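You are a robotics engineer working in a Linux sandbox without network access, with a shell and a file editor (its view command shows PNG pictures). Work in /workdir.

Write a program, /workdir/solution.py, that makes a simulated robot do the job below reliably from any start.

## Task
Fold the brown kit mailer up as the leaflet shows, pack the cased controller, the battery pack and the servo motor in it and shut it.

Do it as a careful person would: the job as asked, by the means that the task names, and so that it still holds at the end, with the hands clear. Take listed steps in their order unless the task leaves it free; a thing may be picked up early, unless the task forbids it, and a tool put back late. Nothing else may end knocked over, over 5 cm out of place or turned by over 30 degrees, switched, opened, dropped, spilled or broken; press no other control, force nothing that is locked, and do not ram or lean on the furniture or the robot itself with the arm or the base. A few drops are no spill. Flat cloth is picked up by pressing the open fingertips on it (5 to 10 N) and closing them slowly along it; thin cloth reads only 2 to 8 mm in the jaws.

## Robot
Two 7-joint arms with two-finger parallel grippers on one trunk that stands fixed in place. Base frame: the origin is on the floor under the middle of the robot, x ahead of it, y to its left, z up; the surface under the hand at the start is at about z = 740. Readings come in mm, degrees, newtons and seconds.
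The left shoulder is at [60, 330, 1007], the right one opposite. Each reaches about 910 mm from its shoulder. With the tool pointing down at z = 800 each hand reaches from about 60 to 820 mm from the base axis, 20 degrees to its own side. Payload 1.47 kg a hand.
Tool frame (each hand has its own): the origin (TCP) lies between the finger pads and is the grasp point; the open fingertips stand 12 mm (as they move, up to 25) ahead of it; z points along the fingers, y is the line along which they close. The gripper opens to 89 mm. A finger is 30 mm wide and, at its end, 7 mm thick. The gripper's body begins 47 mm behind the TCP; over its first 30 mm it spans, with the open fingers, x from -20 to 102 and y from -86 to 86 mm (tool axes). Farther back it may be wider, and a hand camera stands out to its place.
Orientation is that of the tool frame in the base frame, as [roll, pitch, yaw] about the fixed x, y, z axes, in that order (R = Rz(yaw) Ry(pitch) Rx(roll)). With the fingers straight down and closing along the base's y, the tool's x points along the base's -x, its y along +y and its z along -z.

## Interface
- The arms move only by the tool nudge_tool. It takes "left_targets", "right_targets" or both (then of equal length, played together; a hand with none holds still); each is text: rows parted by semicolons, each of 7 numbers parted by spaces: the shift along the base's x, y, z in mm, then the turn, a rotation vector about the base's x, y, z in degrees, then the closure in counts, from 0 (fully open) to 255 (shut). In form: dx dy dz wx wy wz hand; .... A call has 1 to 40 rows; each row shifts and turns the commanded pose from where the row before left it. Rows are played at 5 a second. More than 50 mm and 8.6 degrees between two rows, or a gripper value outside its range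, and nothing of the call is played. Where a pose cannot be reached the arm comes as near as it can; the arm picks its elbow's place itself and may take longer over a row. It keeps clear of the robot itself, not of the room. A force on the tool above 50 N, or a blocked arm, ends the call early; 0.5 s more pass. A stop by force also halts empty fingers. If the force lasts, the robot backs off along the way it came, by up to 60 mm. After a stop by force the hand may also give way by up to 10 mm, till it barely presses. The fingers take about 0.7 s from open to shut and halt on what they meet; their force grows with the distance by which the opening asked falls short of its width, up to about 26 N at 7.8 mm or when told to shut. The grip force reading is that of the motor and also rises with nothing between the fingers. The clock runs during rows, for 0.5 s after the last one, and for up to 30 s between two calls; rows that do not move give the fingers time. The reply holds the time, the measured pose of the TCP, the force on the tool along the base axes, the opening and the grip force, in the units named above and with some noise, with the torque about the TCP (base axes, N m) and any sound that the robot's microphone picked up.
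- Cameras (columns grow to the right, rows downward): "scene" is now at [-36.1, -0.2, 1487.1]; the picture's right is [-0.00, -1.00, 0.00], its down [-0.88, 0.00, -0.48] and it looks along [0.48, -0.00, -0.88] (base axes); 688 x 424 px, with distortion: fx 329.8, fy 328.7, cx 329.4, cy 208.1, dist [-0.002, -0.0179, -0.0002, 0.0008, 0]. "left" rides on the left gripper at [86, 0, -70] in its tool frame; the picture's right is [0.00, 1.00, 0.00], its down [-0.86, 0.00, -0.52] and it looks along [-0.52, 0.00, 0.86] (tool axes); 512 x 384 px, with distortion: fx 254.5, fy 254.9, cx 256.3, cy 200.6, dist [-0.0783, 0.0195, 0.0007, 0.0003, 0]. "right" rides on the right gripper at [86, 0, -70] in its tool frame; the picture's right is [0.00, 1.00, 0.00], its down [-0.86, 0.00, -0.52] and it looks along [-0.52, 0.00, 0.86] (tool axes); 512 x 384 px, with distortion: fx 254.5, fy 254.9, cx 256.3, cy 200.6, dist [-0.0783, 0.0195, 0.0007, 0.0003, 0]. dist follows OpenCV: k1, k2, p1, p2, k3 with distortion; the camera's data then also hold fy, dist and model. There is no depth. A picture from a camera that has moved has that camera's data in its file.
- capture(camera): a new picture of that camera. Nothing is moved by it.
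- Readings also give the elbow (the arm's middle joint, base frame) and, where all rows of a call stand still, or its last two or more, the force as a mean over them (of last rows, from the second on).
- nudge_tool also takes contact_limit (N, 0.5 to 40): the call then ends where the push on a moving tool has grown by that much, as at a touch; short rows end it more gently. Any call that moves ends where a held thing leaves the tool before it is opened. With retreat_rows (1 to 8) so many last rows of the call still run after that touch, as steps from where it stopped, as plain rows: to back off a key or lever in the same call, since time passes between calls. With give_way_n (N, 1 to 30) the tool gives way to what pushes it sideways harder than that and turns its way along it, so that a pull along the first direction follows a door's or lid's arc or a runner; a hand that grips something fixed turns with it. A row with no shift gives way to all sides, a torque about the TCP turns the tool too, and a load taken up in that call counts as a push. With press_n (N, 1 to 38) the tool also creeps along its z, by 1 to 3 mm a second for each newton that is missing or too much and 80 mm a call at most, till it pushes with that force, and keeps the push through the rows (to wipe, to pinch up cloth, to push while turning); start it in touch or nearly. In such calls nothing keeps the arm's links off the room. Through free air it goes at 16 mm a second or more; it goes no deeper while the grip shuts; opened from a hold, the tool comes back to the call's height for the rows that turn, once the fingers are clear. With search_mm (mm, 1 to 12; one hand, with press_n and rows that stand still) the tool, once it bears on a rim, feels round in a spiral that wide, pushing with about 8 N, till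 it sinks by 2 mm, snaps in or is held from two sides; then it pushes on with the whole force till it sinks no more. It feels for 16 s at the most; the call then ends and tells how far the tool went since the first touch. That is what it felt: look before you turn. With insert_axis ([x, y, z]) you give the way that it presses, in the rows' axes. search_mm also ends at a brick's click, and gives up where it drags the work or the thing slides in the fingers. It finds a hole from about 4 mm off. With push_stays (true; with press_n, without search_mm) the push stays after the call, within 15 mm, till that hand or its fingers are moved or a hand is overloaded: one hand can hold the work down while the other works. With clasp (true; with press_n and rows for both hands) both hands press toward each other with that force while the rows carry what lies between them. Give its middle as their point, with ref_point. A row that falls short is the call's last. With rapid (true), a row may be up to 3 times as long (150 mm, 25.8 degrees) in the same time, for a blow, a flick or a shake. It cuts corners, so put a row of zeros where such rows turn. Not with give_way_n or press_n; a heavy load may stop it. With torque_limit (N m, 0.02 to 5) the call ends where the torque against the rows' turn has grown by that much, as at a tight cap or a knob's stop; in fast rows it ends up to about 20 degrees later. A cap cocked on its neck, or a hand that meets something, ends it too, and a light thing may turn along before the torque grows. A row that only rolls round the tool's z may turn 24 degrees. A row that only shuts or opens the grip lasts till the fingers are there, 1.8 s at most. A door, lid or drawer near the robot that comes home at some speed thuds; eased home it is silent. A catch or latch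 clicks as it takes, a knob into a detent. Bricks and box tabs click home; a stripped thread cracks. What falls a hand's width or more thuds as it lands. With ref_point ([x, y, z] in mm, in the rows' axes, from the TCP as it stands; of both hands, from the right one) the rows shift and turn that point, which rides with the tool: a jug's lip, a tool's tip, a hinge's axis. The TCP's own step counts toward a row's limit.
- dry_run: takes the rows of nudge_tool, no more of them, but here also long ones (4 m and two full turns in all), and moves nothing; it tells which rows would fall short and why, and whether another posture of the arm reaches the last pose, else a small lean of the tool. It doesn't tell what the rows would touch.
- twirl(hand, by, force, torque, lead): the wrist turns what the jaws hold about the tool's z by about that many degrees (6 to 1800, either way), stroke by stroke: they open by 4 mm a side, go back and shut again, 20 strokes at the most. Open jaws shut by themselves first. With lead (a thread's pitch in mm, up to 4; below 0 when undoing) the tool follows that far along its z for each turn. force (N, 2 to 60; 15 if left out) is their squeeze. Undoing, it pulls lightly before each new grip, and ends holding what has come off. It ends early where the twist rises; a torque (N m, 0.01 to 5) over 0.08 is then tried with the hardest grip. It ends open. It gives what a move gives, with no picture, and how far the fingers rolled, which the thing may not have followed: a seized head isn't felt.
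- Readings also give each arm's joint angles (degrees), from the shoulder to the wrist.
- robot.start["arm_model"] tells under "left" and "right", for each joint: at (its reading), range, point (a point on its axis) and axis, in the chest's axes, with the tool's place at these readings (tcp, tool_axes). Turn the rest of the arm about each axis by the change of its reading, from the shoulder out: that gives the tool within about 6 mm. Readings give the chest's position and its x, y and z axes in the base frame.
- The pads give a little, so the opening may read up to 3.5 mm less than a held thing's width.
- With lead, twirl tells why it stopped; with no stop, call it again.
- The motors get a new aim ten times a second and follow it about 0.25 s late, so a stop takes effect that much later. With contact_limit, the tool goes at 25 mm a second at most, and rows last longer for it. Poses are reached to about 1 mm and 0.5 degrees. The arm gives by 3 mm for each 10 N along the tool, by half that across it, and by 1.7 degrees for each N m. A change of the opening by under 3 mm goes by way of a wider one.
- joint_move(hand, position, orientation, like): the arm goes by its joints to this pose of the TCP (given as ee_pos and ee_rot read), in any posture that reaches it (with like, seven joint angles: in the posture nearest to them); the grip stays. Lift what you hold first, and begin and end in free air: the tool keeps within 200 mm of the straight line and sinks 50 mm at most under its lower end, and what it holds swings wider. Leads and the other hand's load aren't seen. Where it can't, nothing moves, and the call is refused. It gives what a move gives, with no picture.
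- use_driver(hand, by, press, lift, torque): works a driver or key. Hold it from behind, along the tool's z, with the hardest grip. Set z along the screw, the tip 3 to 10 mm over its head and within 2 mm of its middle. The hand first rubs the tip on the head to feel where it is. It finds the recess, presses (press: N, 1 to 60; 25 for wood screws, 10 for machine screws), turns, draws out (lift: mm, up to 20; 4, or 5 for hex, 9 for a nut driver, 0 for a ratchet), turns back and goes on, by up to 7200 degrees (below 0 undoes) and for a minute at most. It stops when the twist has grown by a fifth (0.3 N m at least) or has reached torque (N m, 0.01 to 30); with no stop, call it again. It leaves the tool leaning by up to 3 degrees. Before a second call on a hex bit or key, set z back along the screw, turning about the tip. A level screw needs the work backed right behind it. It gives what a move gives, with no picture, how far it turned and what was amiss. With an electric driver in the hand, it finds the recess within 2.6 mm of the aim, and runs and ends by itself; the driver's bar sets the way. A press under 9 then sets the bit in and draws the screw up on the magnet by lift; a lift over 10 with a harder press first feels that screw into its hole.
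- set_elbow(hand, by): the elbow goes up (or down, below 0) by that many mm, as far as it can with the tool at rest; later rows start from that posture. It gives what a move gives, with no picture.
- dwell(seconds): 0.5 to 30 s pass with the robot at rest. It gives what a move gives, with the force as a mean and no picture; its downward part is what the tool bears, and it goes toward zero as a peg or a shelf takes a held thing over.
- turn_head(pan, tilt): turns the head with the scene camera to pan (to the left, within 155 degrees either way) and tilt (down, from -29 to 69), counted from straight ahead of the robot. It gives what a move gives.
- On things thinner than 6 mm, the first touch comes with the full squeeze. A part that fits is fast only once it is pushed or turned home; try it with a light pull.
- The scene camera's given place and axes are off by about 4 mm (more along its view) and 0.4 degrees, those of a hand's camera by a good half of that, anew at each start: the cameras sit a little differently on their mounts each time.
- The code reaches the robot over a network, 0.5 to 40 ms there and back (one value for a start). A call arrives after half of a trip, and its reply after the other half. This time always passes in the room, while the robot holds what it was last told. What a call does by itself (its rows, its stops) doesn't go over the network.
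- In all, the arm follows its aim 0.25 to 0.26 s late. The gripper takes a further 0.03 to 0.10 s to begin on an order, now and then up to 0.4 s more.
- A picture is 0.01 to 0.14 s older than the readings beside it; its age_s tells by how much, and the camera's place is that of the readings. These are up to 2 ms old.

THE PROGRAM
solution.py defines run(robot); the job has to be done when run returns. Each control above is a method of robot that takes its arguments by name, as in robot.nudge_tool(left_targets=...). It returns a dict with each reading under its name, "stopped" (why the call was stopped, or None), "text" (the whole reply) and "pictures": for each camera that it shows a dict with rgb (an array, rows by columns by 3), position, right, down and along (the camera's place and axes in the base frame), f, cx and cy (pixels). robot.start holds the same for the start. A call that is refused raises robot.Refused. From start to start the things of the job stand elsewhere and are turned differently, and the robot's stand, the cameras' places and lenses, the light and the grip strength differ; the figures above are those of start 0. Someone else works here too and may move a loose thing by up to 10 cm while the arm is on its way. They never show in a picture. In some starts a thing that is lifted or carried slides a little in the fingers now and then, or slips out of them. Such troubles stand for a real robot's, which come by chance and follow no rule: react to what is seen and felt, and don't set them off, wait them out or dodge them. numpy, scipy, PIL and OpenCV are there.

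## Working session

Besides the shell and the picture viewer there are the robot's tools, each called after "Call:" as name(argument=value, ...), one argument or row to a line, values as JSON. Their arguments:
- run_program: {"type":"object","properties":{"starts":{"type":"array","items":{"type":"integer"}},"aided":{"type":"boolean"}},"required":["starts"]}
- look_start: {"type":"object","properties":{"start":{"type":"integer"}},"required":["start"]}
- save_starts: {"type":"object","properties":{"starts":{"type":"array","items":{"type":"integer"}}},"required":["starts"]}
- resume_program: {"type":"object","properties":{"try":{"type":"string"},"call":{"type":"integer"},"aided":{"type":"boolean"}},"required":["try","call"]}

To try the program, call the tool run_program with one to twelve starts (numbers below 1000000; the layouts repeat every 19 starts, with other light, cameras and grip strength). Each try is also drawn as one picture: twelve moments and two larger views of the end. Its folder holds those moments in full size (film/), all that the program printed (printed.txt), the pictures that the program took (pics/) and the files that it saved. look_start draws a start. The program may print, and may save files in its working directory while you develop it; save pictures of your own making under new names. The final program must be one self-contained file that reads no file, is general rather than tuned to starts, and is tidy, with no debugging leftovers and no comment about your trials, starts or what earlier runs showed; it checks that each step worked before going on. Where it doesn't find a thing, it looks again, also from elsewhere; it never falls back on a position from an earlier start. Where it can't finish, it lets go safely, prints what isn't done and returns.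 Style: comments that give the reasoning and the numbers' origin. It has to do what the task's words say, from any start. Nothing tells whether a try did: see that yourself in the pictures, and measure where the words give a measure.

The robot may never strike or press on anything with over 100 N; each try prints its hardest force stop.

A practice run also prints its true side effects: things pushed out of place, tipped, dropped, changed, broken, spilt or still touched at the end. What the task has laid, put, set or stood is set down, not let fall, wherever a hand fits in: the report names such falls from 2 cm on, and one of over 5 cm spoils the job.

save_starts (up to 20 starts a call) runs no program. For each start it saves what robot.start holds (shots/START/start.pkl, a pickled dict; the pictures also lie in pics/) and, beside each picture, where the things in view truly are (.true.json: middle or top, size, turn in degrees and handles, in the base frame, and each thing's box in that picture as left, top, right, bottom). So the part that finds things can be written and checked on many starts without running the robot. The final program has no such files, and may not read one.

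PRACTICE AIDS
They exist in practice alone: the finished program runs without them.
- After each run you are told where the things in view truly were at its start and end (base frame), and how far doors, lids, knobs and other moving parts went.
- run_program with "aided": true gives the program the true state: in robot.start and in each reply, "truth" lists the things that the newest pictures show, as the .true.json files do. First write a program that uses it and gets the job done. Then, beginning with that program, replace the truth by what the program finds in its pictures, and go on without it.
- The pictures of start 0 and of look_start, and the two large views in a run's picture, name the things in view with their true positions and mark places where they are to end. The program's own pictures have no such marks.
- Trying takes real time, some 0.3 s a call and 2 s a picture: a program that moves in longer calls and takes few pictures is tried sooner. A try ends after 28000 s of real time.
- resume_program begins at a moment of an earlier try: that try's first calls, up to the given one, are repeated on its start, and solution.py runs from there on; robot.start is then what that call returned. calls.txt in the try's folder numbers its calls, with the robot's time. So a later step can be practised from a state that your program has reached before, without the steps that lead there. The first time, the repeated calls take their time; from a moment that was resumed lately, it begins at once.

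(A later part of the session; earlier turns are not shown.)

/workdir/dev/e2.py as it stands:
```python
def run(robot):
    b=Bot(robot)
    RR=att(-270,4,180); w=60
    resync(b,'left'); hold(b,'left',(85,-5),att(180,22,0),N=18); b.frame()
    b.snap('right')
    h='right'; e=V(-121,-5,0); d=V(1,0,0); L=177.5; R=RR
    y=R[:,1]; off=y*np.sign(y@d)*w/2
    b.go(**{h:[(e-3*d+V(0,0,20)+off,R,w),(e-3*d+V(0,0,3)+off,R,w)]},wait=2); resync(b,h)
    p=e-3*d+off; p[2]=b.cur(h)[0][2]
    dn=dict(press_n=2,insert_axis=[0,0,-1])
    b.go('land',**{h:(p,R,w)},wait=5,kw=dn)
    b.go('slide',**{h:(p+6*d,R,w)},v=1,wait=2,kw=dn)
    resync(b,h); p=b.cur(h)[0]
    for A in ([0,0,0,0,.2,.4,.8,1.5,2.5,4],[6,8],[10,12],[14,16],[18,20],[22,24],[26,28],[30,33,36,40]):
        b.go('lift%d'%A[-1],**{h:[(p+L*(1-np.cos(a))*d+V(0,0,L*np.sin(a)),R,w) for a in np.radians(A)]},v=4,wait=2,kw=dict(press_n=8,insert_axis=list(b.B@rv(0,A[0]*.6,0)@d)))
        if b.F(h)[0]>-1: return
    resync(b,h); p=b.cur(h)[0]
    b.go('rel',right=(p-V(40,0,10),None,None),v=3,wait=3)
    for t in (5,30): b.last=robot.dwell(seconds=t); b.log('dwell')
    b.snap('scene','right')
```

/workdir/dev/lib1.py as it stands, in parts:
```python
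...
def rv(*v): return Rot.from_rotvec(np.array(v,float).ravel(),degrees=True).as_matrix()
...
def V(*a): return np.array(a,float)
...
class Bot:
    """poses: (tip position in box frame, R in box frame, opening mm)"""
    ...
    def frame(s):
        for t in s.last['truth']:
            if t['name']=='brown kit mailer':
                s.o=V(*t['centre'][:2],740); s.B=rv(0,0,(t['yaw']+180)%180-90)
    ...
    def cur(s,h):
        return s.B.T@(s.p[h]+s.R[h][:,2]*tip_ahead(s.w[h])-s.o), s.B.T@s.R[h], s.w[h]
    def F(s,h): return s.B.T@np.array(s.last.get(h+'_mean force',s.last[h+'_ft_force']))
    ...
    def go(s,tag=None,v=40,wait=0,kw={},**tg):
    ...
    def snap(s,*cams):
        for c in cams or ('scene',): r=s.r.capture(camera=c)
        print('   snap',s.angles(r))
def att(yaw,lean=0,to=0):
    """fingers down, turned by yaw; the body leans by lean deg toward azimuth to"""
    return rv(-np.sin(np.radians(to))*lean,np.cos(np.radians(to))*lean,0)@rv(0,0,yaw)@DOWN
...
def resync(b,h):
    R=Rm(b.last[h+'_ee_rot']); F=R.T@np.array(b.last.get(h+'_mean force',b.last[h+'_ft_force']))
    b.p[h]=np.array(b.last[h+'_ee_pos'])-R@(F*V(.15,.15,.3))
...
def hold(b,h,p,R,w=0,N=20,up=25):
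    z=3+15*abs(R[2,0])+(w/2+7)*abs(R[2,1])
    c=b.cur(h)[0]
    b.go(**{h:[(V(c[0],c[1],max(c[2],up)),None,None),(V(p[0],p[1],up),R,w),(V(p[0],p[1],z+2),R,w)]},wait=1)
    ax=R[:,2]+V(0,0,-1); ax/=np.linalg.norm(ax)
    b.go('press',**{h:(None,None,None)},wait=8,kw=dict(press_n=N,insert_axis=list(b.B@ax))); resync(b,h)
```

```bash
cd /workdir/runs/015_start1; cat log.txt | cut -c1-330
```

```text
press t28 l [84.6 -3.5  7.9] F[-2.8  4.9 17.6] w0.0 r [-104.2  -29.4   38. ] F[ 0.1 -0.  -0.1] w49.7 |  box [389. -22. 742.] 5 t0 
   snap  box [389. -22. 742.] 5 t0
land t31 l [84.7 -3.5  7.9] F[-2.   4.6 19.1] w0.0 r [-94.1  -5.2   2.4] F[-0.1 -0.7  2.4] w59.8 |  box [389. -22. 742.] 5 t0 
slide t33 l [85.2 -3.9  7.9] F[-1.7  4.6 18.5] w0.0 r [-90.7  -5.5   2.2] F[-4.4  0.6  1.5] w60.6 |  box [389. -22. 742.] 5 t0 
lift4 t36 l [87.3 -4.6  7.7] F[ 1.6  2.1 16.5] w0.0 r [-87.4  -6.2  13.3] F[-7.8  0.2 -0.3] w61.2 | F=1.3 B=3.1 box [392. -23. 745.] 5 t3 
lift8 t38 l [87.5 -4.6  7.7] F[ 1.8  1.9 16.7] w0.0 r [-85.9  -6.5  25.9] F[-7.6 -0.5  0.1] w61.2 | F=3.1 B=6.4 box [392. -23. 748.] 5 t7 
lift12 t40 l [87.6 -4.6  7.7] F[ 1.4  1.6 16.5] w0.0 r [-83.6  -6.4  38.1] F[-7.3 -0.7  0.3] w61.2 | F=4.7 B=9.8 box [393. -23. 751.] 5 t10 
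lift16 t41 l [87.7 -4.6  7.7] F[ 2.1  2.  16.6] w0.0 r [-80.6  -6.2  51. ] F[-7.5 -1.2  0.5] w61.2 | F=6.5 B=13.2 box [393. -23. 755.] 5 t13 
lift20 t43 l [87.8 -4.6  7.8] F[ 2.4  2.  16.8] w0.0 r [-76.5  -6.2  62.7] F[-6.8 -0.5  0.8] w61.2 | F=7.4 B=16.8 box [394. -23. 758.] 5 t17 
lift24 t45 l [87.9 -4.6  7.8] F[ 2.2  1.8 16.5] w0.0 r [-71.9  -6.   73.8] F[-6.9 -1.2  1.6] w61.2 | F=7.6 B=20.6 box [396. -23. 762.] 5 t21 
lift28 t46 l [87.9 -4.6  7.8] F[ 2.6  1.7 16.8] w0.0 r [-66.   -6.   86.1] F[-7.  -1.8  1.7] w61.2 | F=7.6 B=25.0 box [397. -22. 766.] 5 t25 
lift40 t50 l [87.9 -4.4  8.1] F[ 2.   2.2 16.7] w0.0 r [-44.9  -5.5 117.3] F[-5.2 -1.3  2.5] w61.2 | F=7.6 B=36.9 box [404. -22. 776.] 5 t37 
rel t54 l [87.8 -4.5  8. ] F[ 1.9  1.9 16.5] w0.0 r [-80.8  -4.7 108. ] F[ 0.1  0.1 -0.2] w59.8 | B=7.1 lo=0.7 ro=0.7 box [392. -23. 749.] 5 t7 
dwell t59 l [87.8 -4.5  8. ] F[ 2.1  1.7 16.6] w0.0 r [-80.7  -4.7 108. ] F[ 0.  -0.1  0.1] w59.8 | B=7.2 lo=0.7 ro=0.7 box [392. -23. 749.] 5 t7 
dwell t90 l [87.6 -4.6  8. ] F[ 2.   1.7 16.5] w0.0 r [-80.7  -4.7 108. ] F[-0.  -0.1 -0. ] w59.8 | B=7.2 lo=0.8 ro=0.8 box [392. -23. 749.] 5 t7 
   snap B=7.2 lo=0.8 ro=0.8 box [392. -23. 749.] 5 t7
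```

```bash
cd /workdir
cp dev/e2.py dev/e2_backlift.py; cat > dev/e3.py <<'E'
def run(robot):
    b=Bot(robot); resync(b,'left')
    RR=att(-270,30,180); Y=-45
    b.go('under',right=[(V(-150,Y,60),RR,0),(V(-140,Y,7),RR,0),(V(-116,Y,7),RR,0)],v=15,wait=2)
    b.go('free',left=(b.cur('left')[0]+V(0,0,30),None,None),wait=2)
    hold(b,'left',(10,70),att(270,25,80),N=15,up=35); b.frame()
    def A(a,r,t=9): 
        c,s=np.cos(np.radians(a)),np.sin(np.radians(a))
        return (V(-56.5-r*c-t*s,Y,1.5+r*s-t*c),att(-270,np.interp(a,[30,100],[35,0]),180),0)
    b.go('in',right=(V(-100,Y,14),RR,0),v=3,wait=2)
    a0=50
    for a in (60,90,110,130,150):
        b.go('A%d'%a,right=[A(t,48) for t in np.arange(a0,a+1,10)],wait=3,v=8)
        a0=50
        b.go(' back',right=[A(t,48) for t in np.arange(a-10,a0-1,-10)]+[(V(-120,Y,8),RR,0)],wait=3,v=10)
    b.snap('scene','right')
E
cat dev/lib1.py dev/e3.py > solution.py; tail -6 runs/015_start1/calls.txt
```

```text
26 49.8 s nudge_tool
27 53.7 s nudge_tool
28 59.2 s dwell
29 89.7 s dwell
30 89.7 s capture
31 89.8 s capture
```

Call:
resume_program(
  try="015_start1",
  call=27,
  aided=true,
)

```text
start 1: the program ran to its end; ended at 101 s after 17 calls; force stops 0; side effects: kit box is still touched; picture: runs/016_start1/film.png
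truly, at the start (base frame, mm): brown kit mailer middle [374.0, -22.0, 741.0], turned -85.0 degrees; cased controller middle [415.0, -422.0, 749.0], turned -131.0 degrees; brown kit mailer inside top [378.0, -22.0, 743.0], turned -85.0 degrees; battery pack middle [544.0, 235.0, 748.0], turned -180.0 degrees; servo motor middle [409.0, 290.0, 750.0], turned 101.0 degrees; brown kit mailer right wall top middle [388.0, -193.0, 741.0], turned to 0.0 degrees (shut 90.0, open 0.0); brown kit mailer right outer wall middle [385.0, -158.0, 741.0], turned to -0.0 degrees (shut 90.0, open 0.0); brown kit mailer right back ear middle [471.0, -139.0, 741.0], turned to 0.0 degrees (shut 90.0, open 0.0); brown kit mailer right inner wall middle [391.0, -228.0, 741.0], turned to 0.0 degrees (shut 90.0, open 0.0); brown kit mailer left inner wall middle [356.0, 184.0, 741.0], turned to 0.0 degrees (shut 90.0, open 0.0); brown kit mailer left wall top middle [359.0, 149.0, 741.0], turned to 0.0 degrees (shut 90.0, open 0.0); brown kit mailer left back ear middle [450.0, 110.0, 741.0], turned to 0.0 degrees (shut 90.0, open 0.0); brown kit mailer left outer wall middle [362.0, 113.0, 741.0], turned to -0.0 degrees (shut 90.0, open 0.0); brown kit mailer right front ear middle [297.0, -154.0, 741.0], turned to -0.0 degrees (shut 90.0, open 0.0); brown kit mailer left lid wing middle [540.0, 108.0, 741.0], turned to 0.0 degrees (shut 90.0, open 0.0); brown kit mailer right lid wing middle [559.0, -123.0, 741.0], turned to 0.0 degrees (shut 90.0, open 0.0)
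truly, at the end (base frame, mm): brown kit mailer middle [392.0, -23.0, 741.0], turned -86.0 degrees; cased controller middle [415.0, -422.0, 749.0], turned -131.0 degrees; brown kit mailer inside top [396.0, -23.0, 743.0], turned -86.0 degrees; battery pack middle [544.0, 235.0, 748.0], turned -180.0 degrees; servo motor middle [409.0, 290.0, 750.0], turned 101.0 degrees; brown kit mailer left outer wall middle [382.0, 112.0, 742.0], turned to 0.4 degrees (shut 90.0, open 0.0); brown kit mailer front wall middle [304.0, -30.0, 742.0], turned to 0.3 degrees (shut 90.0, open 0.0); brown kit mailer left back ear middle [470.0, 108.0, 747.0], turned to 0.1 degrees (shut 90.0, open 0.0); brown kit mailer left wall top middle [379.0, 148.0, 742.0], turned to -0.0 degrees (shut 90.0, open 0.0); brown kit mailer right front ear middle [315.0, -155.0, 742.0], turned to -0.0 degrees (shut 90.0, open 0.0); brown kit mailer left front ear middle [295.0, 94.0, 742.0], turned to 0.0 degrees (shut 90.0, open 0.0); brown kit mailer back wall middle [481.0, -17.0, 747.0], turned to 9.6 degrees (shut 90.0, open 0.0); brown kit mailer left inner wall middle [376.0, 183.0, 742.0], turned to -0.0 degrees (shut 90.0, open 0.0); brown kit mailer right outer wall middle [403.0, -159.0, 742.0], turned to 0.2 degrees (shut 90.0, open 0.0); brown kit mailer left lid wing middle [558.0, 106.0, 761.0], turned to 0.1 degrees (shut 90.0, open 0.0); brown kit mailer lid middle [567.0, -10.0, 761.0], turned to -0.5 degrees (shut 90.0, open 0.0)
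truly, parts that move: brown kit mailer right wall top turns from 90 (shut) to 0 (open) degrees: 0 at the start, 0 to 0 on the way, -0 at the end; brown kit mailer right outer wall turns from 90 (shut) to 0 (open) degrees: -0 at the start, -0 to 0.7 on the way, 0.2 at the end; brown kit mailer right back ear turns from 90 (shut) to 0 (open) degrees: 0 at the start, 0 to 0.1 on the way, 0.1 at the end; brown kit mailer right inner wall turns from 90 (shut) to 0 (open) degrees: 0 at the start, 0 to 0 on the way, 0 at the end; brown kit mailer left inner wall turns from 90 (shut) to 0 (open) degrees: 0 at the start, 0 to 0 on the way, -0 at the end; brown kit mailer left wall top turns from 90 (shut) to 0 (open) degrees: 0 at the start, 0 to 0 on the way, -0 at the end; brown kit mailer left back ear turns from 90 (shut) to 0 (open) degrees: 0 at the start, 0 to 0.1 on the way, 0.1 at the end; brown kit mailer left outer wall turns from 90 (shut) to 0 (open) degrees: -0 at the start, -0 to 0.7 on the way, 0.4 at the end
```

```bash
cd /workdir/runs/016_start1; cat log.txt | cut -c1-330
```

```text
under t56 l [84.7 -3.4  8. ] F[ 1.7  1.  15.7] w0.0 r [-140.4  -39.3   64.9] F[ 0.1 -0.6 -0.1] w0.0 | B=7.2 lo=0.7 ro=0.7 box [392. -23. 749.] 5 t7  right hand out of reach, approached as far as the arm can: row 7 (row 7: the arm would meet the robot's body; short by 14.0 mm and 4.0 degrees)
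free t57 l [77.8 -0.3 27.5] F[-0.4  0.2  0. ] w0.0 r [-140.4  -39.3   64.9] F[ 0.  -0.3  0. ] w0.0 | B=8.0 lo=0.7 ro=0.7 box [392. -23. 750.] 5 t8 
press t63 l [ 6.8 73.4  8.9] F[-2.6  3.3 13.9] w0.0 r [-140.6  -39.3   65. ] F[-0.   0.   0.2] w0.0 | B=9.6 box [392. -23. 741.] 4 t0 
in t66 l [ 5.6 73.4  8.9] F[-1.9  2.9 12.9] w0.0 r [-118.7  -43.3   39. ] F[-0.3  1.  -0.4] w0.0 | B=9.6 box [392. -23. 741.] 4 t0  right hand out of reach, approached as far as the arm can: row 14 (row 14: the arm would meet the robot's body; short by 3.0 mm and 0.0 degrees)
A60 t69 l [ 5.7 73.2  9. ] F[-1.9  2.7 13.3] w0.0 r [-89.2 -44.7  38.5] F[-0.2  0.   0.2] w0.0 | B=9.6 box [392. -23. 741.] 4 t0 
 back t70 l [ 5.7 73.1  9. ] F[-1.3  2.6 11.6] w0.0 r [-102.4  -45.2   26.3] F[-0.4  0.7 -0.7] w0.0 | B=9.6 box [392. -23. 741.] 4 t0  right hand out of reach, approached as far as the arm can: row 3 (row 3: the arm would meet the robot's body; short by 10.0 mm and 1.0 degrees)
A90 t73 l [ 5.8 73.1  9. ] F[-2.1  2.6 12.8] w0.0 r [-64.2 -44.7  49.7] F[-0.1  0.3 -0.3] w0.0 | B=9.6 box [392. -23. 741.] 4 t0 
 back t75 l [ 5.8 73.   9. ] F[-2.3  2.3 12.1] w0.0 r [-101.6  -45.6   25.6] F[-0.3  0.1  0.3] w0.0 | B=9.6 box [392. -23. 741.] 4 t0  right hand out of reach, approached as far as the arm can: row 6 (row 6: the arm would meet the robot's body; short by 8.0 mm and 1.0 degrees)
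A110 t78 l [ 5.8 72.9  9.1] F[-1.8  2.3 12.9] w0.0 r [-47.7 -44.4  49.7] F[-0.1 -0.1  0.2] w0.0 | B=9.6 box [392. -23. 741.] 4 t0 
 back t81 l [ 5.9 72.8  9.1] F[-1.2  2.7 12.9] w0.0 r [-100.8  -44.6   24.5] F[-0.4  0.2  0.3] w0.0 | B=9.6 box [392. -23. 741.] 4 t0  right hand out of reach, approached as far as the arm can: row 8 (row 8: the arm would meet the robot's body; short by 9.0 mm and 1.0 degrees)
A130 t85 l [ 6.1 72.8  9.1] F[-1.3  1.7 12.6] w0.0 r [-31.8 -44.1  44.3] F[-0.   0.3  0.1] w0.0 | B=9.6 box [392. -23. 741.] 4 t0 
 back t91 l [ 6.1 72.6  9.1] F[-0.9  1.4 12.2] w0.0 r [-119.6  -44.5    7.8] F[ 0.1  0.3 -0.1] w0.0 | B=9.6 box [392. -23. 741.] 4 t0 
A150 t97 l [ 6.1 72.5  9.1] F[-0.7  1.5 12.4] w0.0 r [-20.  -44.5  33.4] F[0.2 0.  0. ] w0.0 | B=9.6 box [392. -23. 741.] 4 t0 
 back t101 l [ 6.2 72.5  9.1] F[-0.8  1.3 12.2] w0.0 r [-119.4  -44.2    8.1] F[-0.2  0.1 -0.1] w0.0 | B=9.6 box [392. -23. 741.] 4 t0 
   snap B=9.6 box [392. -23. 741.] 4 t0
```

```bash
cd /workdir
cat > dev/e3.py <<'E'
def run(robot):
    b=Bot(robot)
    R=att(-270,4,180); w=60
    resync(b,'left'); hold(b,'left',(0,0),att(200,32,20),N=18); b.frame()
    b.snap('right')
    h='right'; e=V(-121,-35,0); d=V(1,0,0); L=64.5
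    def pose(c,R):   # c: place of the pad's corner on the +Y side
        return (c+R[:,1]*np.sign(R[0,1])*w/2-R[:,0]*np.sign(R[1,0])*15,R,w)
    def corner():
        p,R,_=b.cur(h); return p-pose(V(0,0,0),R)[0]
    def A_(yaw,roll,lean): return rv(0,0,yaw)@rv(0,-lean,0)@rv(roll,0,0)@att(-270)
    c=V(-124,-16,0); R=A_(-8,0,4)
    b.go(right=[pose(c+V(0,0,20),R),pose(c+V(0,0,3),R)],wait=2); resync(b,h)
    c[2]=corner()[2]
    dn=dict(press_n=2,insert_axis=[0,0,-1]); push=dict(press_n=8,insert_axis=list(b.B@d))
    b.go('land',right=pose(c,R),wait=5,kw=dn)
    b.go('slide',right=pose(c+6*d,R),v=1,wait=2,kw=dn)
    resync(b,h); c=corner()
    arc=lambda a: c+L*(1-np.cos(np.radians(a)))*d+V(0,0,L*np.sin(np.radians(a)))
    b.go('lift',right=[pose(arc(a),R) for a in (0,0,0,0,.5,1,2,3.5,5,7)],wait=2,kw=push)
    b.go('roll',right=[pose(arc(7),A_(-8,r,4)) for r in (3,6,9,12)],wait=2,kw=push)
    b.go('yaw',right=[pose(arc(7),A_(y,12,4)) for y in (-5,-2,1,4)],wait=2,kw=push)
    for A in ([9,11,13],[15,17,20],[24,28],[32,36]):
        b.go('lift%d'%A[-1],right=[pose(arc(a),A_(4,min(a+3,20),min(a/2,10))) for a in A],v=4,wait=2,kw=push)
        if b.F(h)[0]>-1: return
    b.snap('scene','right')
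E
cat dev/lib1.py dev/e3.py > solution.py
```

```text
(no output)
```

Call:
resume_program(
  try="008_start1",
  call=12,
  aided=true,
)

```text
start 1: the program ran to its end; ended at 41 s after 10 calls; force stops 0; side effects: kit box is still touched; picture: runs/017_start1/film.png
truly, at the start (base frame, mm): brown kit mailer middle [374.0, -22.0, 741.0], turned -85.0 degrees; cased controller middle [415.0, -422.0, 749.0], turned -131.0 degrees; brown kit mailer inside top [378.0, -22.0, 743.0], turned -85.0 degrees; battery pack middle [544.0, 235.0, 748.0], turned -180.0 degrees; servo motor middle [409.0, 290.0, 750.0], turned 101.0 degrees; brown kit mailer right wall top middle [388.0, -193.0, 741.0], turned to 0.0 degrees (shut 90.0, open 0.0); brown kit mailer right outer wall middle [385.0, -158.0, 741.0], turned to -0.0 degrees (shut 90.0, open 0.0); brown kit mailer right back ear middle [471.0, -139.0, 741.0], turned to 0.0 degrees (shut 90.0, open 0.0); brown kit mailer right inner wall middle [391.0, -228.0, 741.0], turned to 0.0 degrees (shut 90.0, open 0.0); brown kit mailer left inner wall middle [356.0, 184.0, 741.0], turned to 0.0 degrees (shut 90.0, open 0.0); brown kit mailer left wall top middle [359.0, 149.0, 741.0], turned to 0.0 degrees (shut 90.0, open 0.0); brown kit mailer left back ear middle [450.0, 110.0, 741.0], turned to 0.0 degrees (shut 90.0, open 0.0); brown kit mailer left outer wall middle [362.0, 113.0, 741.0], turned to -0.0 degrees (shut 90.0, open 0.0); brown kit mailer right front ear middle [297.0, -154.0, 741.0], turned to -0.0 degrees (shut 90.0, open 0.0); brown kit mailer left lid wing middle [540.0, 108.0, 741.0], turned to 0.0 degrees (shut 90.0, open 0.0); brown kit mailer right lid wing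 middle [559.0, -123.0, 741.0], turned to 0.0 degrees (shut 90.0, open 0.0)
truly, at the end (base frame, mm): brown kit mailer middle [392.0, -23.0, 741.0], turned -85.0 degrees; cased controller middle [415.0, -422.0, 749.0], turned -131.0 degrees; brown kit mailer inside top [395.0, -23.0, 743.0], turned -85.0 degrees; battery pack middle [544.0, 235.0, 748.0], turned -180.0 degrees; servo motor middle [409.0, 290.0, 750.0], turned 101.0 degrees; brown kit mailer front wall middle [303.0, -31.0, 741.0], turned to 0.0 degrees (shut 90.0, open 0.0); brown kit mailer back wall middle [480.0, -16.0, 741.0], turned to 0.0 degrees (shut 90.0, open 0.0); brown kit mailer right front ear middle [315.0, -155.0, 742.0], turned to 0.0 degrees (shut 90.0, open 0.0); brown kit mailer right outer wall middle [403.0, -159.0, 742.0], turned to 0.0 degrees (shut 90.0, open 0.0); brown kit mailer left outer wall middle [380.0, 112.0, 741.0], turned to 0.0 degrees (shut 90.0, open 0.0); brown kit mailer left back ear middle [468.0, 109.0, 742.0], turned to 0.1 degrees (shut 90.0, open 0.0); brown kit mailer right wall top middle [406.0, -194.0, 742.0], turned to -0.0 degrees (shut 90.0, open 0.0); brown kit mailer right back ear middle [490.0, -140.0, 742.0], turned to 0.0 degrees (shut 90.0, open 0.0); brown kit mailer left front ear middle [293.0, 94.0, 742.0], turned to 0.0 degrees (shut 90.0, open 0.0); brown kit mailer lid middle [567.0, -8.0, 742.0], turned to 0.0 degrees (shut 90.0, open 0.0); brown kit mailer left wall top middle [377.0, 148.0, 742.0], turned to -0.0 degrees (shut 90.0, open 0.0)
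truly, parts that move: brown kit mailer right wall top turns from 90 (shut) to 0 (open) degrees: 0 at the start, 0 to 0 on the way, -0 at the end; brown kit mailer right outer wall turns from 90 (shut) to 0 (open) degrees: -0 at the start, -0 to 0.1 on the way, 0 at the end; brown kit mailer right back ear turns from 90 (shut) to 0 (open) degrees: 0 at the start, 0 to 0 on the way, 0 at the end; brown kit mailer right inner wall turns from 90 (shut) to 0 (open) degrees: 0 at the start, 0 to 0 on the way, 0 at the end; brown kit mailer left inner wall turns from 90 (shut) to 0 (open) degrees: 0 at the start, 0 to 0 on the way, 0 at the end; brown kit mailer left wall top turns from 90 (shut) to 0 (open) degrees: 0 at the start, 0 to 0 on the way, -0 at the end; brown kit mailer left back ear turns from 90 (shut) to 0 (open) degrees: 0 at the start, 0 to 0.1 on the way, 0.1 at the end; brown kit mailer left outer wall turns from 90 (shut) to 0 (open) degrees: -0 at the start, -0 to -0 on the way, 0 at the end
```

```bash
cd /workdir/runs/017_start1; cat log.txt | cut -c1-330
```

```text
press t28 l [ 0.1  1.6 10.3] F[-1.2  5.7 17.5] w0.0 r [-104.2  -29.4   38. ] F[-0.1  0.  -0.2] w49.7 |  box [389. -22. 741.] 5 t0 
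   snap  box [389. -22. 741.] 5 t0
land t31 l [ 0.1  1.5 10.3] F[-1.2  6.3 18.5] w0.0 r [-96.2 -34.3   2.6] F[-0.6 -0.4  2.2] w60.4 |  box [389. -22. 741.] 5 t0 
slide t33 l [ 0.2  1.4 10.3] F[-1.1  5.8 18.5] w0.0 r [-93.2 -34.8   2.1] F[-5.5 -1.1  2.9] w61.4 |  box [389. -22. 741.] 5 t0 
lift t36 l [ 2.2  0.2 10.2] F[ 1.5  3.1 16.1] w0.0 r [-89.6 -36.    9.4] F[-7.  -0.1 -1. ] w61.4 | F=6.0 box [391. -23. 741.] 5 t0 
roll t38 l [ 2.3  0.1 10.2] F[ 1.4  3.  16.3] w0.0 r [-73.5 -34.6   8.5] F[-0.6  0.3  0.8] w59.9 |  box [392. -23. 741.] 5 t0 
yaw t39 l [ 2.3  0.1 10.2] F[ 1.2  2.6 16.3] w0.0 r [-52.  -28.4   8.4] F[-0.3 -0.2  0.6] w59.9 |  box [392. -23. 741.] 5 t0 
lift13 t41 l [ 2.3  0.1 10.2] F[ 1.9  3.1 16.6] w0.0 r [-34.2 -27.8  15.3] F[-0.1 -0.3 -0.3] w59.9 |  box [392. -23. 741.] 5 t0 
```

```bash
cd /workdir; cat > dev/e3.py <<'E'
def run(robot):
    b=Bot(robot); resync(b,'left')
    RR=rv(0,-12,0)@att(-270,20,-90); Y=-30
    b.go('under',right=[(V(-140,Y,60),RR,0),(V(-135,Y,9),RR,0),(V(-124,Y,9),RR,0)],v=15,wait=2)
    b.go('free',left=(b.cur('left')[0]+V(0,0,30),None,None),wait=2)
    hold(b,'left',(10,35),att(270,25,70),N=18,up=35); b.frame()
    def A(a,r,t=9): 
        c,s=np.cos(np.radians(a)),np.sin(np.radians(a))
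        return (V(-56.5-r*c-t*s,Y,1.5+r*s-t*c),rv(0,np.interp(a,[30,100],[-12,0]),0)@att(-270,20,-90),0)
    for x,z in ((-120,10),(-116,14),(-110,20),(-100,28)): b.go('in',right=(V(x,Y,z),RR,0),v=3,wait=2)
    a0=60; Y=-60
    hold(b,'left',(25,80),att(270,25,70),N=18,up=35)
    for a in (60,90,110,130,150):
        b.go('A%d'%a,right=[A(t,48) for t in np.arange(a0,a+1,10)],wait=5,v=8)
        a0=50
        b.go(' back',right=[A(t,48) for t in np.arange(a-10,a0-1,-10)]+[(V(-120,Y,9),RR,0)],wait=3,v=10)
    b.snap('scene','right')
E
cat dev/lib1.py dev/e3.py > solution.py
```

```text
(no output)
```

Call:
resume_program(
  try="015_start1",
  call=27,
  aided=true,
)

```text
start 1: the program ran to its end; ended at 113 s after 22 calls; force stops 0; side effects: kit box is still touched; kit box front is still touched; picture: runs/018_start1/film.png
truly, at the start (base frame, mm): brown kit mailer middle [374.0, -22.0, 741.0], turned -85.0 degrees; cased controller middle [415.0, -422.0, 749.0], turned -131.0 degrees; brown kit mailer inside top [378.0, -22.0, 743.0], turned -85.0 degrees; battery pack middle [544.0, 235.0, 748.0], turned -180.0 degrees; servo motor middle [409.0, 290.0, 750.0], turned 101.0 degrees; brown kit mailer right wall top middle [388.0, -193.0, 741.0], turned to 0.0 degrees (shut 90.0, open 0.0); brown kit mailer right outer wall middle [385.0, -158.0, 741.0], turned to -0.0 degrees (shut 90.0, open 0.0); brown kit mailer right back ear middle [471.0, -139.0, 741.0], turned to 0.0 degrees (shut 90.0, open 0.0); brown kit mailer right inner wall middle [391.0, -228.0, 741.0], turned to 0.0 degrees (shut 90.0, open 0.0); brown kit mailer left inner wall middle [356.0, 184.0, 741.0], turned to 0.0 degrees (shut 90.0, open 0.0);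 brown kit mailer left wall top middle [359.0, 149.0, 741.0], turned to 0.0 degrees (shut 90.0, open 0.0); brown kit mailer left back ear middle [450.0, 110.0, 741.0], turned to 0.0 degrees (shut 90.0, open 0.0); brown kit mailer left outer wall middle [362.0, 113.0, 741.0], turned to -0.0 degrees (shut 90.0, open 0.0); brown kit mailer right front ear middle [297.0, -154.0, 741.0], turned to -0.0 degrees (shut 90.0, open 0.0); brown kit mailer left lid wing middle [540.0, 108.0, 741.0], turned to 0.0 degrees (shut 90.0, open 0.0); brown kit mailer right lid wing middle [559.0, -123.0, 741.0], turned to 0.0 degrees (shut 90.0, open 0.0)
truly, at the end (base frame, mm): brown kit mailer middle [400.0, -24.0, 741.0], turned -85.0 degrees; brown kit mailer inside top [404.0, -23.0, 743.0], turned -85.0 degrees; battery pack middle [544.0, 235.0, 748.0], turned -180.0 degrees; servo motor middle [409.0, 290.0, 750.0], turned 101.0 degrees; brown kit mailer left outer wall middle [387.0, 112.0, 742.0], turned to 0.3 degrees (shut 90.0, open 0.0); brown kit mailer left back ear middle [475.0, 109.0, 747.0], turned to 0.1 degrees (shut 90.0, open 0.0); brown kit mailer right front ear middle [325.0, -156.0, 742.0], turned to -0.0 degrees (shut 90.0, open 0.0); brown kit mailer front wall middle [312.0, -32.0, 742.0], turned to -0.0 degrees (shut 90.0, open 0.0); brown kit mailer left wall top middle [384.0, 147.0, 742.0], turned to -0.0 degrees (shut 90.0, open 0.0); brown kit mailer back wall middle [489.0, -15.0, 747.0], turned to 10.0 degrees (shut 90.0, open 0.0); brown kit mailer left inner wall middle [381.0, 182.0, 742.0], turned to -0.0 degrees (shut 90.0, open 0.0); brown kit mailer left front ear middle [301.0, 92.0, 741.0], turned to 0.0 degrees (shut 90.0, open 0.0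); brown kit mailer right outer wall middle [413.0, -159.0, 742.0], turned to 0.0 degrees (shut 90.0, open 0.0); brown kit mailer left lid wing middle [563.0, 108.0, 762.0], turned to 0.1 degrees (shut 90.0, open 0.0); brown kit mailer right wall top middle [416.0, -195.0, 742.0], turned to -0.0 degrees (shut 90.0, open 0.0); brown kit mailer lid middle [574.0, -7.0, 762.0], turned to -0.6 degrees (shut 90.0, open 0.0)
truly, parts that move: brown kit mailer right wall top turns from 90 (shut) to 0 (open) degrees: 0 at the start, 0 to 0 on the way, -0 at the end; brown kit mailer right outer wall turns from 90 (shut) to 0 (open) degrees: -0 at the start, -0 to 0.9 on the way, 0 at the end; brown kit mailer right back ear turns from 90 (shut) to 0 (open) degrees: 0 at the start, 0 to 0.1 on the way, 0.1 at the end; brown kit mailer right inner wall turns from 90 (shut) to 0 (open) degrees: 0 at the start, 0 to 0 on the way, -0 at the end; brown kit mailer left inner wall turns from 90 (shut) to 0 (open) degrees: 0 at the start, 0 to 0 on the way, -0 at the end; brown kit mailer left wall top turns from 90 (shut) to 0 (open) degrees: 0 at the start, 0 to 0 on the way, -0 at the end; brown kit mailer left back ear turns from 90 (shut) to 0 (open) degrees: 0 at the start, 0 to 0.1 on the way, 0.1 at the end; brown kit mailer left outer wall turns from 90 (shut) to 0 (open) degrees: -0 at the start, -0 to 1 on the way, 0.3 at the end
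```

```bash
cd /workdir/runs/018_start1; cat log.txt | cut -c1-330
```

```text
under t57 l [85.7 -3.5  7.8] F[ 3.5  1.  15.3] w0.0 r [-130.   -31.     6.8] F[-10.2  -0.3   1.4] w0.0 | F=-0.9 B=7.0 lo=1.0 ro=0.9 box [393. -23. 748.] 5 t7 
free t58 l [79.4 -1.  27.7] F[0.  0.1 0.1] w0.0 r [-125.4  -30.     8.1] F[-0.1  0.  -0.4] w0.0 | F=-0.9 B=8.0 lo=0.9 ro=0.9 box [398. -22. 750.] 5 t8 
press t64 l [ 6.6 35.5  8.6] F[-4.3  4.9 17.1] w0.0 r [-125.7  -29.9    8.2] F[ 0.1 -0.1 -0.1] w0.0 | F=0.7 B=9.2 box [399. -22. 741.] 6 t0 
in t65 l [ 0.3 35.   8.6] F[-4.3  4.9 17.9] w0.0 r [-120.6  -30.4    8.8] F[-0.2  0.1  0.1] w0.0 | B=9.2 box [399. -22. 741.] 6 t0 
in t67 l [ 0.4 35.   8.6] F[-4.   4.7 17.9] w0.0 r [-117.1  -29.9   12.8] F[ 0.2  0.1 -0.1] w0.0 | B=9.2 box [399. -22. 741.] 6 t0 
in t68 l [ 0.4 34.9  8.6] F[-3.9  4.9 17.2] w0.0 r [-110.8  -29.9   18.6] F[ 0.3 -0.1 -0.1] w0.0 | B=9.2 box [399. -22. 741.] 6 t0 
in t70 l [ 0.4 34.9  8.6] F[-3.6  4.7 17.2] w0.0 r [-101.   -29.9   27.1] F[ 0.4  0.1 -0.1] w0.0 | B=9.2 box [399. -22. 741.] 6 t0 
press t74 l [23.4 81.1  7.8] F[-3.6  4.6 16.5] w0.0 r [-101.   -29.9   27.1] F[ 0.1 -0.  -0.1] w0.0 | B=9.9 lid=-0.6 box [399. -23. 741.] 6 t0 
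A60 t76 l [23.5 80.9  7.9] F[-3.4  4.7 17. ] w0.0 r [-89.3 -60.2  37.2] F[ 0.1 -0.2  0.2] w0.0 | B=9.9 lid=-0.6 box [400. -23. 741.] 6 t0 
 back t78 l [23.6 80.8  7.9] F[-3.   4.1 17. ] w0.0 r [-120.   -59.5    8.1] F[-0.1  0.5  0.7] w0.0 | B=9.9 lid=-0.6 box [400. -23. 741.] 6 t0 
A90 t83 l [23.8 80.7  7.9] F[-3.3  4.2 16.6] w0.0 r [-66.8 -60.5  48.1] F[-0.1  0.2  0.1] w0.0 | B=9.9 box [400. -23. 741.] 6 t0 
 back t85 l [23.9 80.6  7.9] F[-3.   3.7 16.6] w0.0 r [-119.9  -60.     8. ] F[ 0.1 -0.4  1.2] w0.0 | B=9.9 box [400. -23. 741.] 6 t0 
A110 t90 l [24.  80.6  7.9] F[-2.6  3.6 16.2] w0.0 r [-48.7 -60.4  48.6] F[-0.   0.2 -0. ] w0.0 | B=9.9 box [400. -23. 741.] 6 t0 
 back t93 l [24.1 80.5  7.9] F[-2.5  3.3 15.8] w0.0 r [-119.3  -60.1    8.7] F[-0.2 -0.1 -0.1] w0.0 | B=9.9 box [400. -23. 741.] 6 t0 
A130 t99 l [24.3 80.4  7.9] F[-2.2  2.9 15.7] w0.0 r [-32.1 -60.4  43.4] F[0.1 0.  0.1] w0.0 | B=9.9 box [400. -23. 741.] 5 t0 
 back t102 l [24.3 80.3  7.9] F[-1.9  2.9 15.7] w0.0 r [-119.5  -60.8    8.9] F[-0.1  0.   0. ] w0.0 | B=9.9 box [400. -24. 741.] 5 t0 
A150 t109 l [24.5 80.3  7.8] F[-1.6  2.8 15.3] w0.0 r [-18.8 -60.3  33.1] F[ 0.1 -0.  -0.1] w0.0 | B=10.0 box [400. -24. 741.] 5 t0 
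 back t113 l [24.5 80.2  7.8] F[-1.9  2.7 15.2] w0.0 r [-119.6  -60.5    8.2] F[-0.1  0.5  0.6] w0.0 | B=10.0 box [400. -24. 741.] 5 t0 
   snap B=10.0 lid=-0.6 box [400. -24. 741.] 5 t0
```

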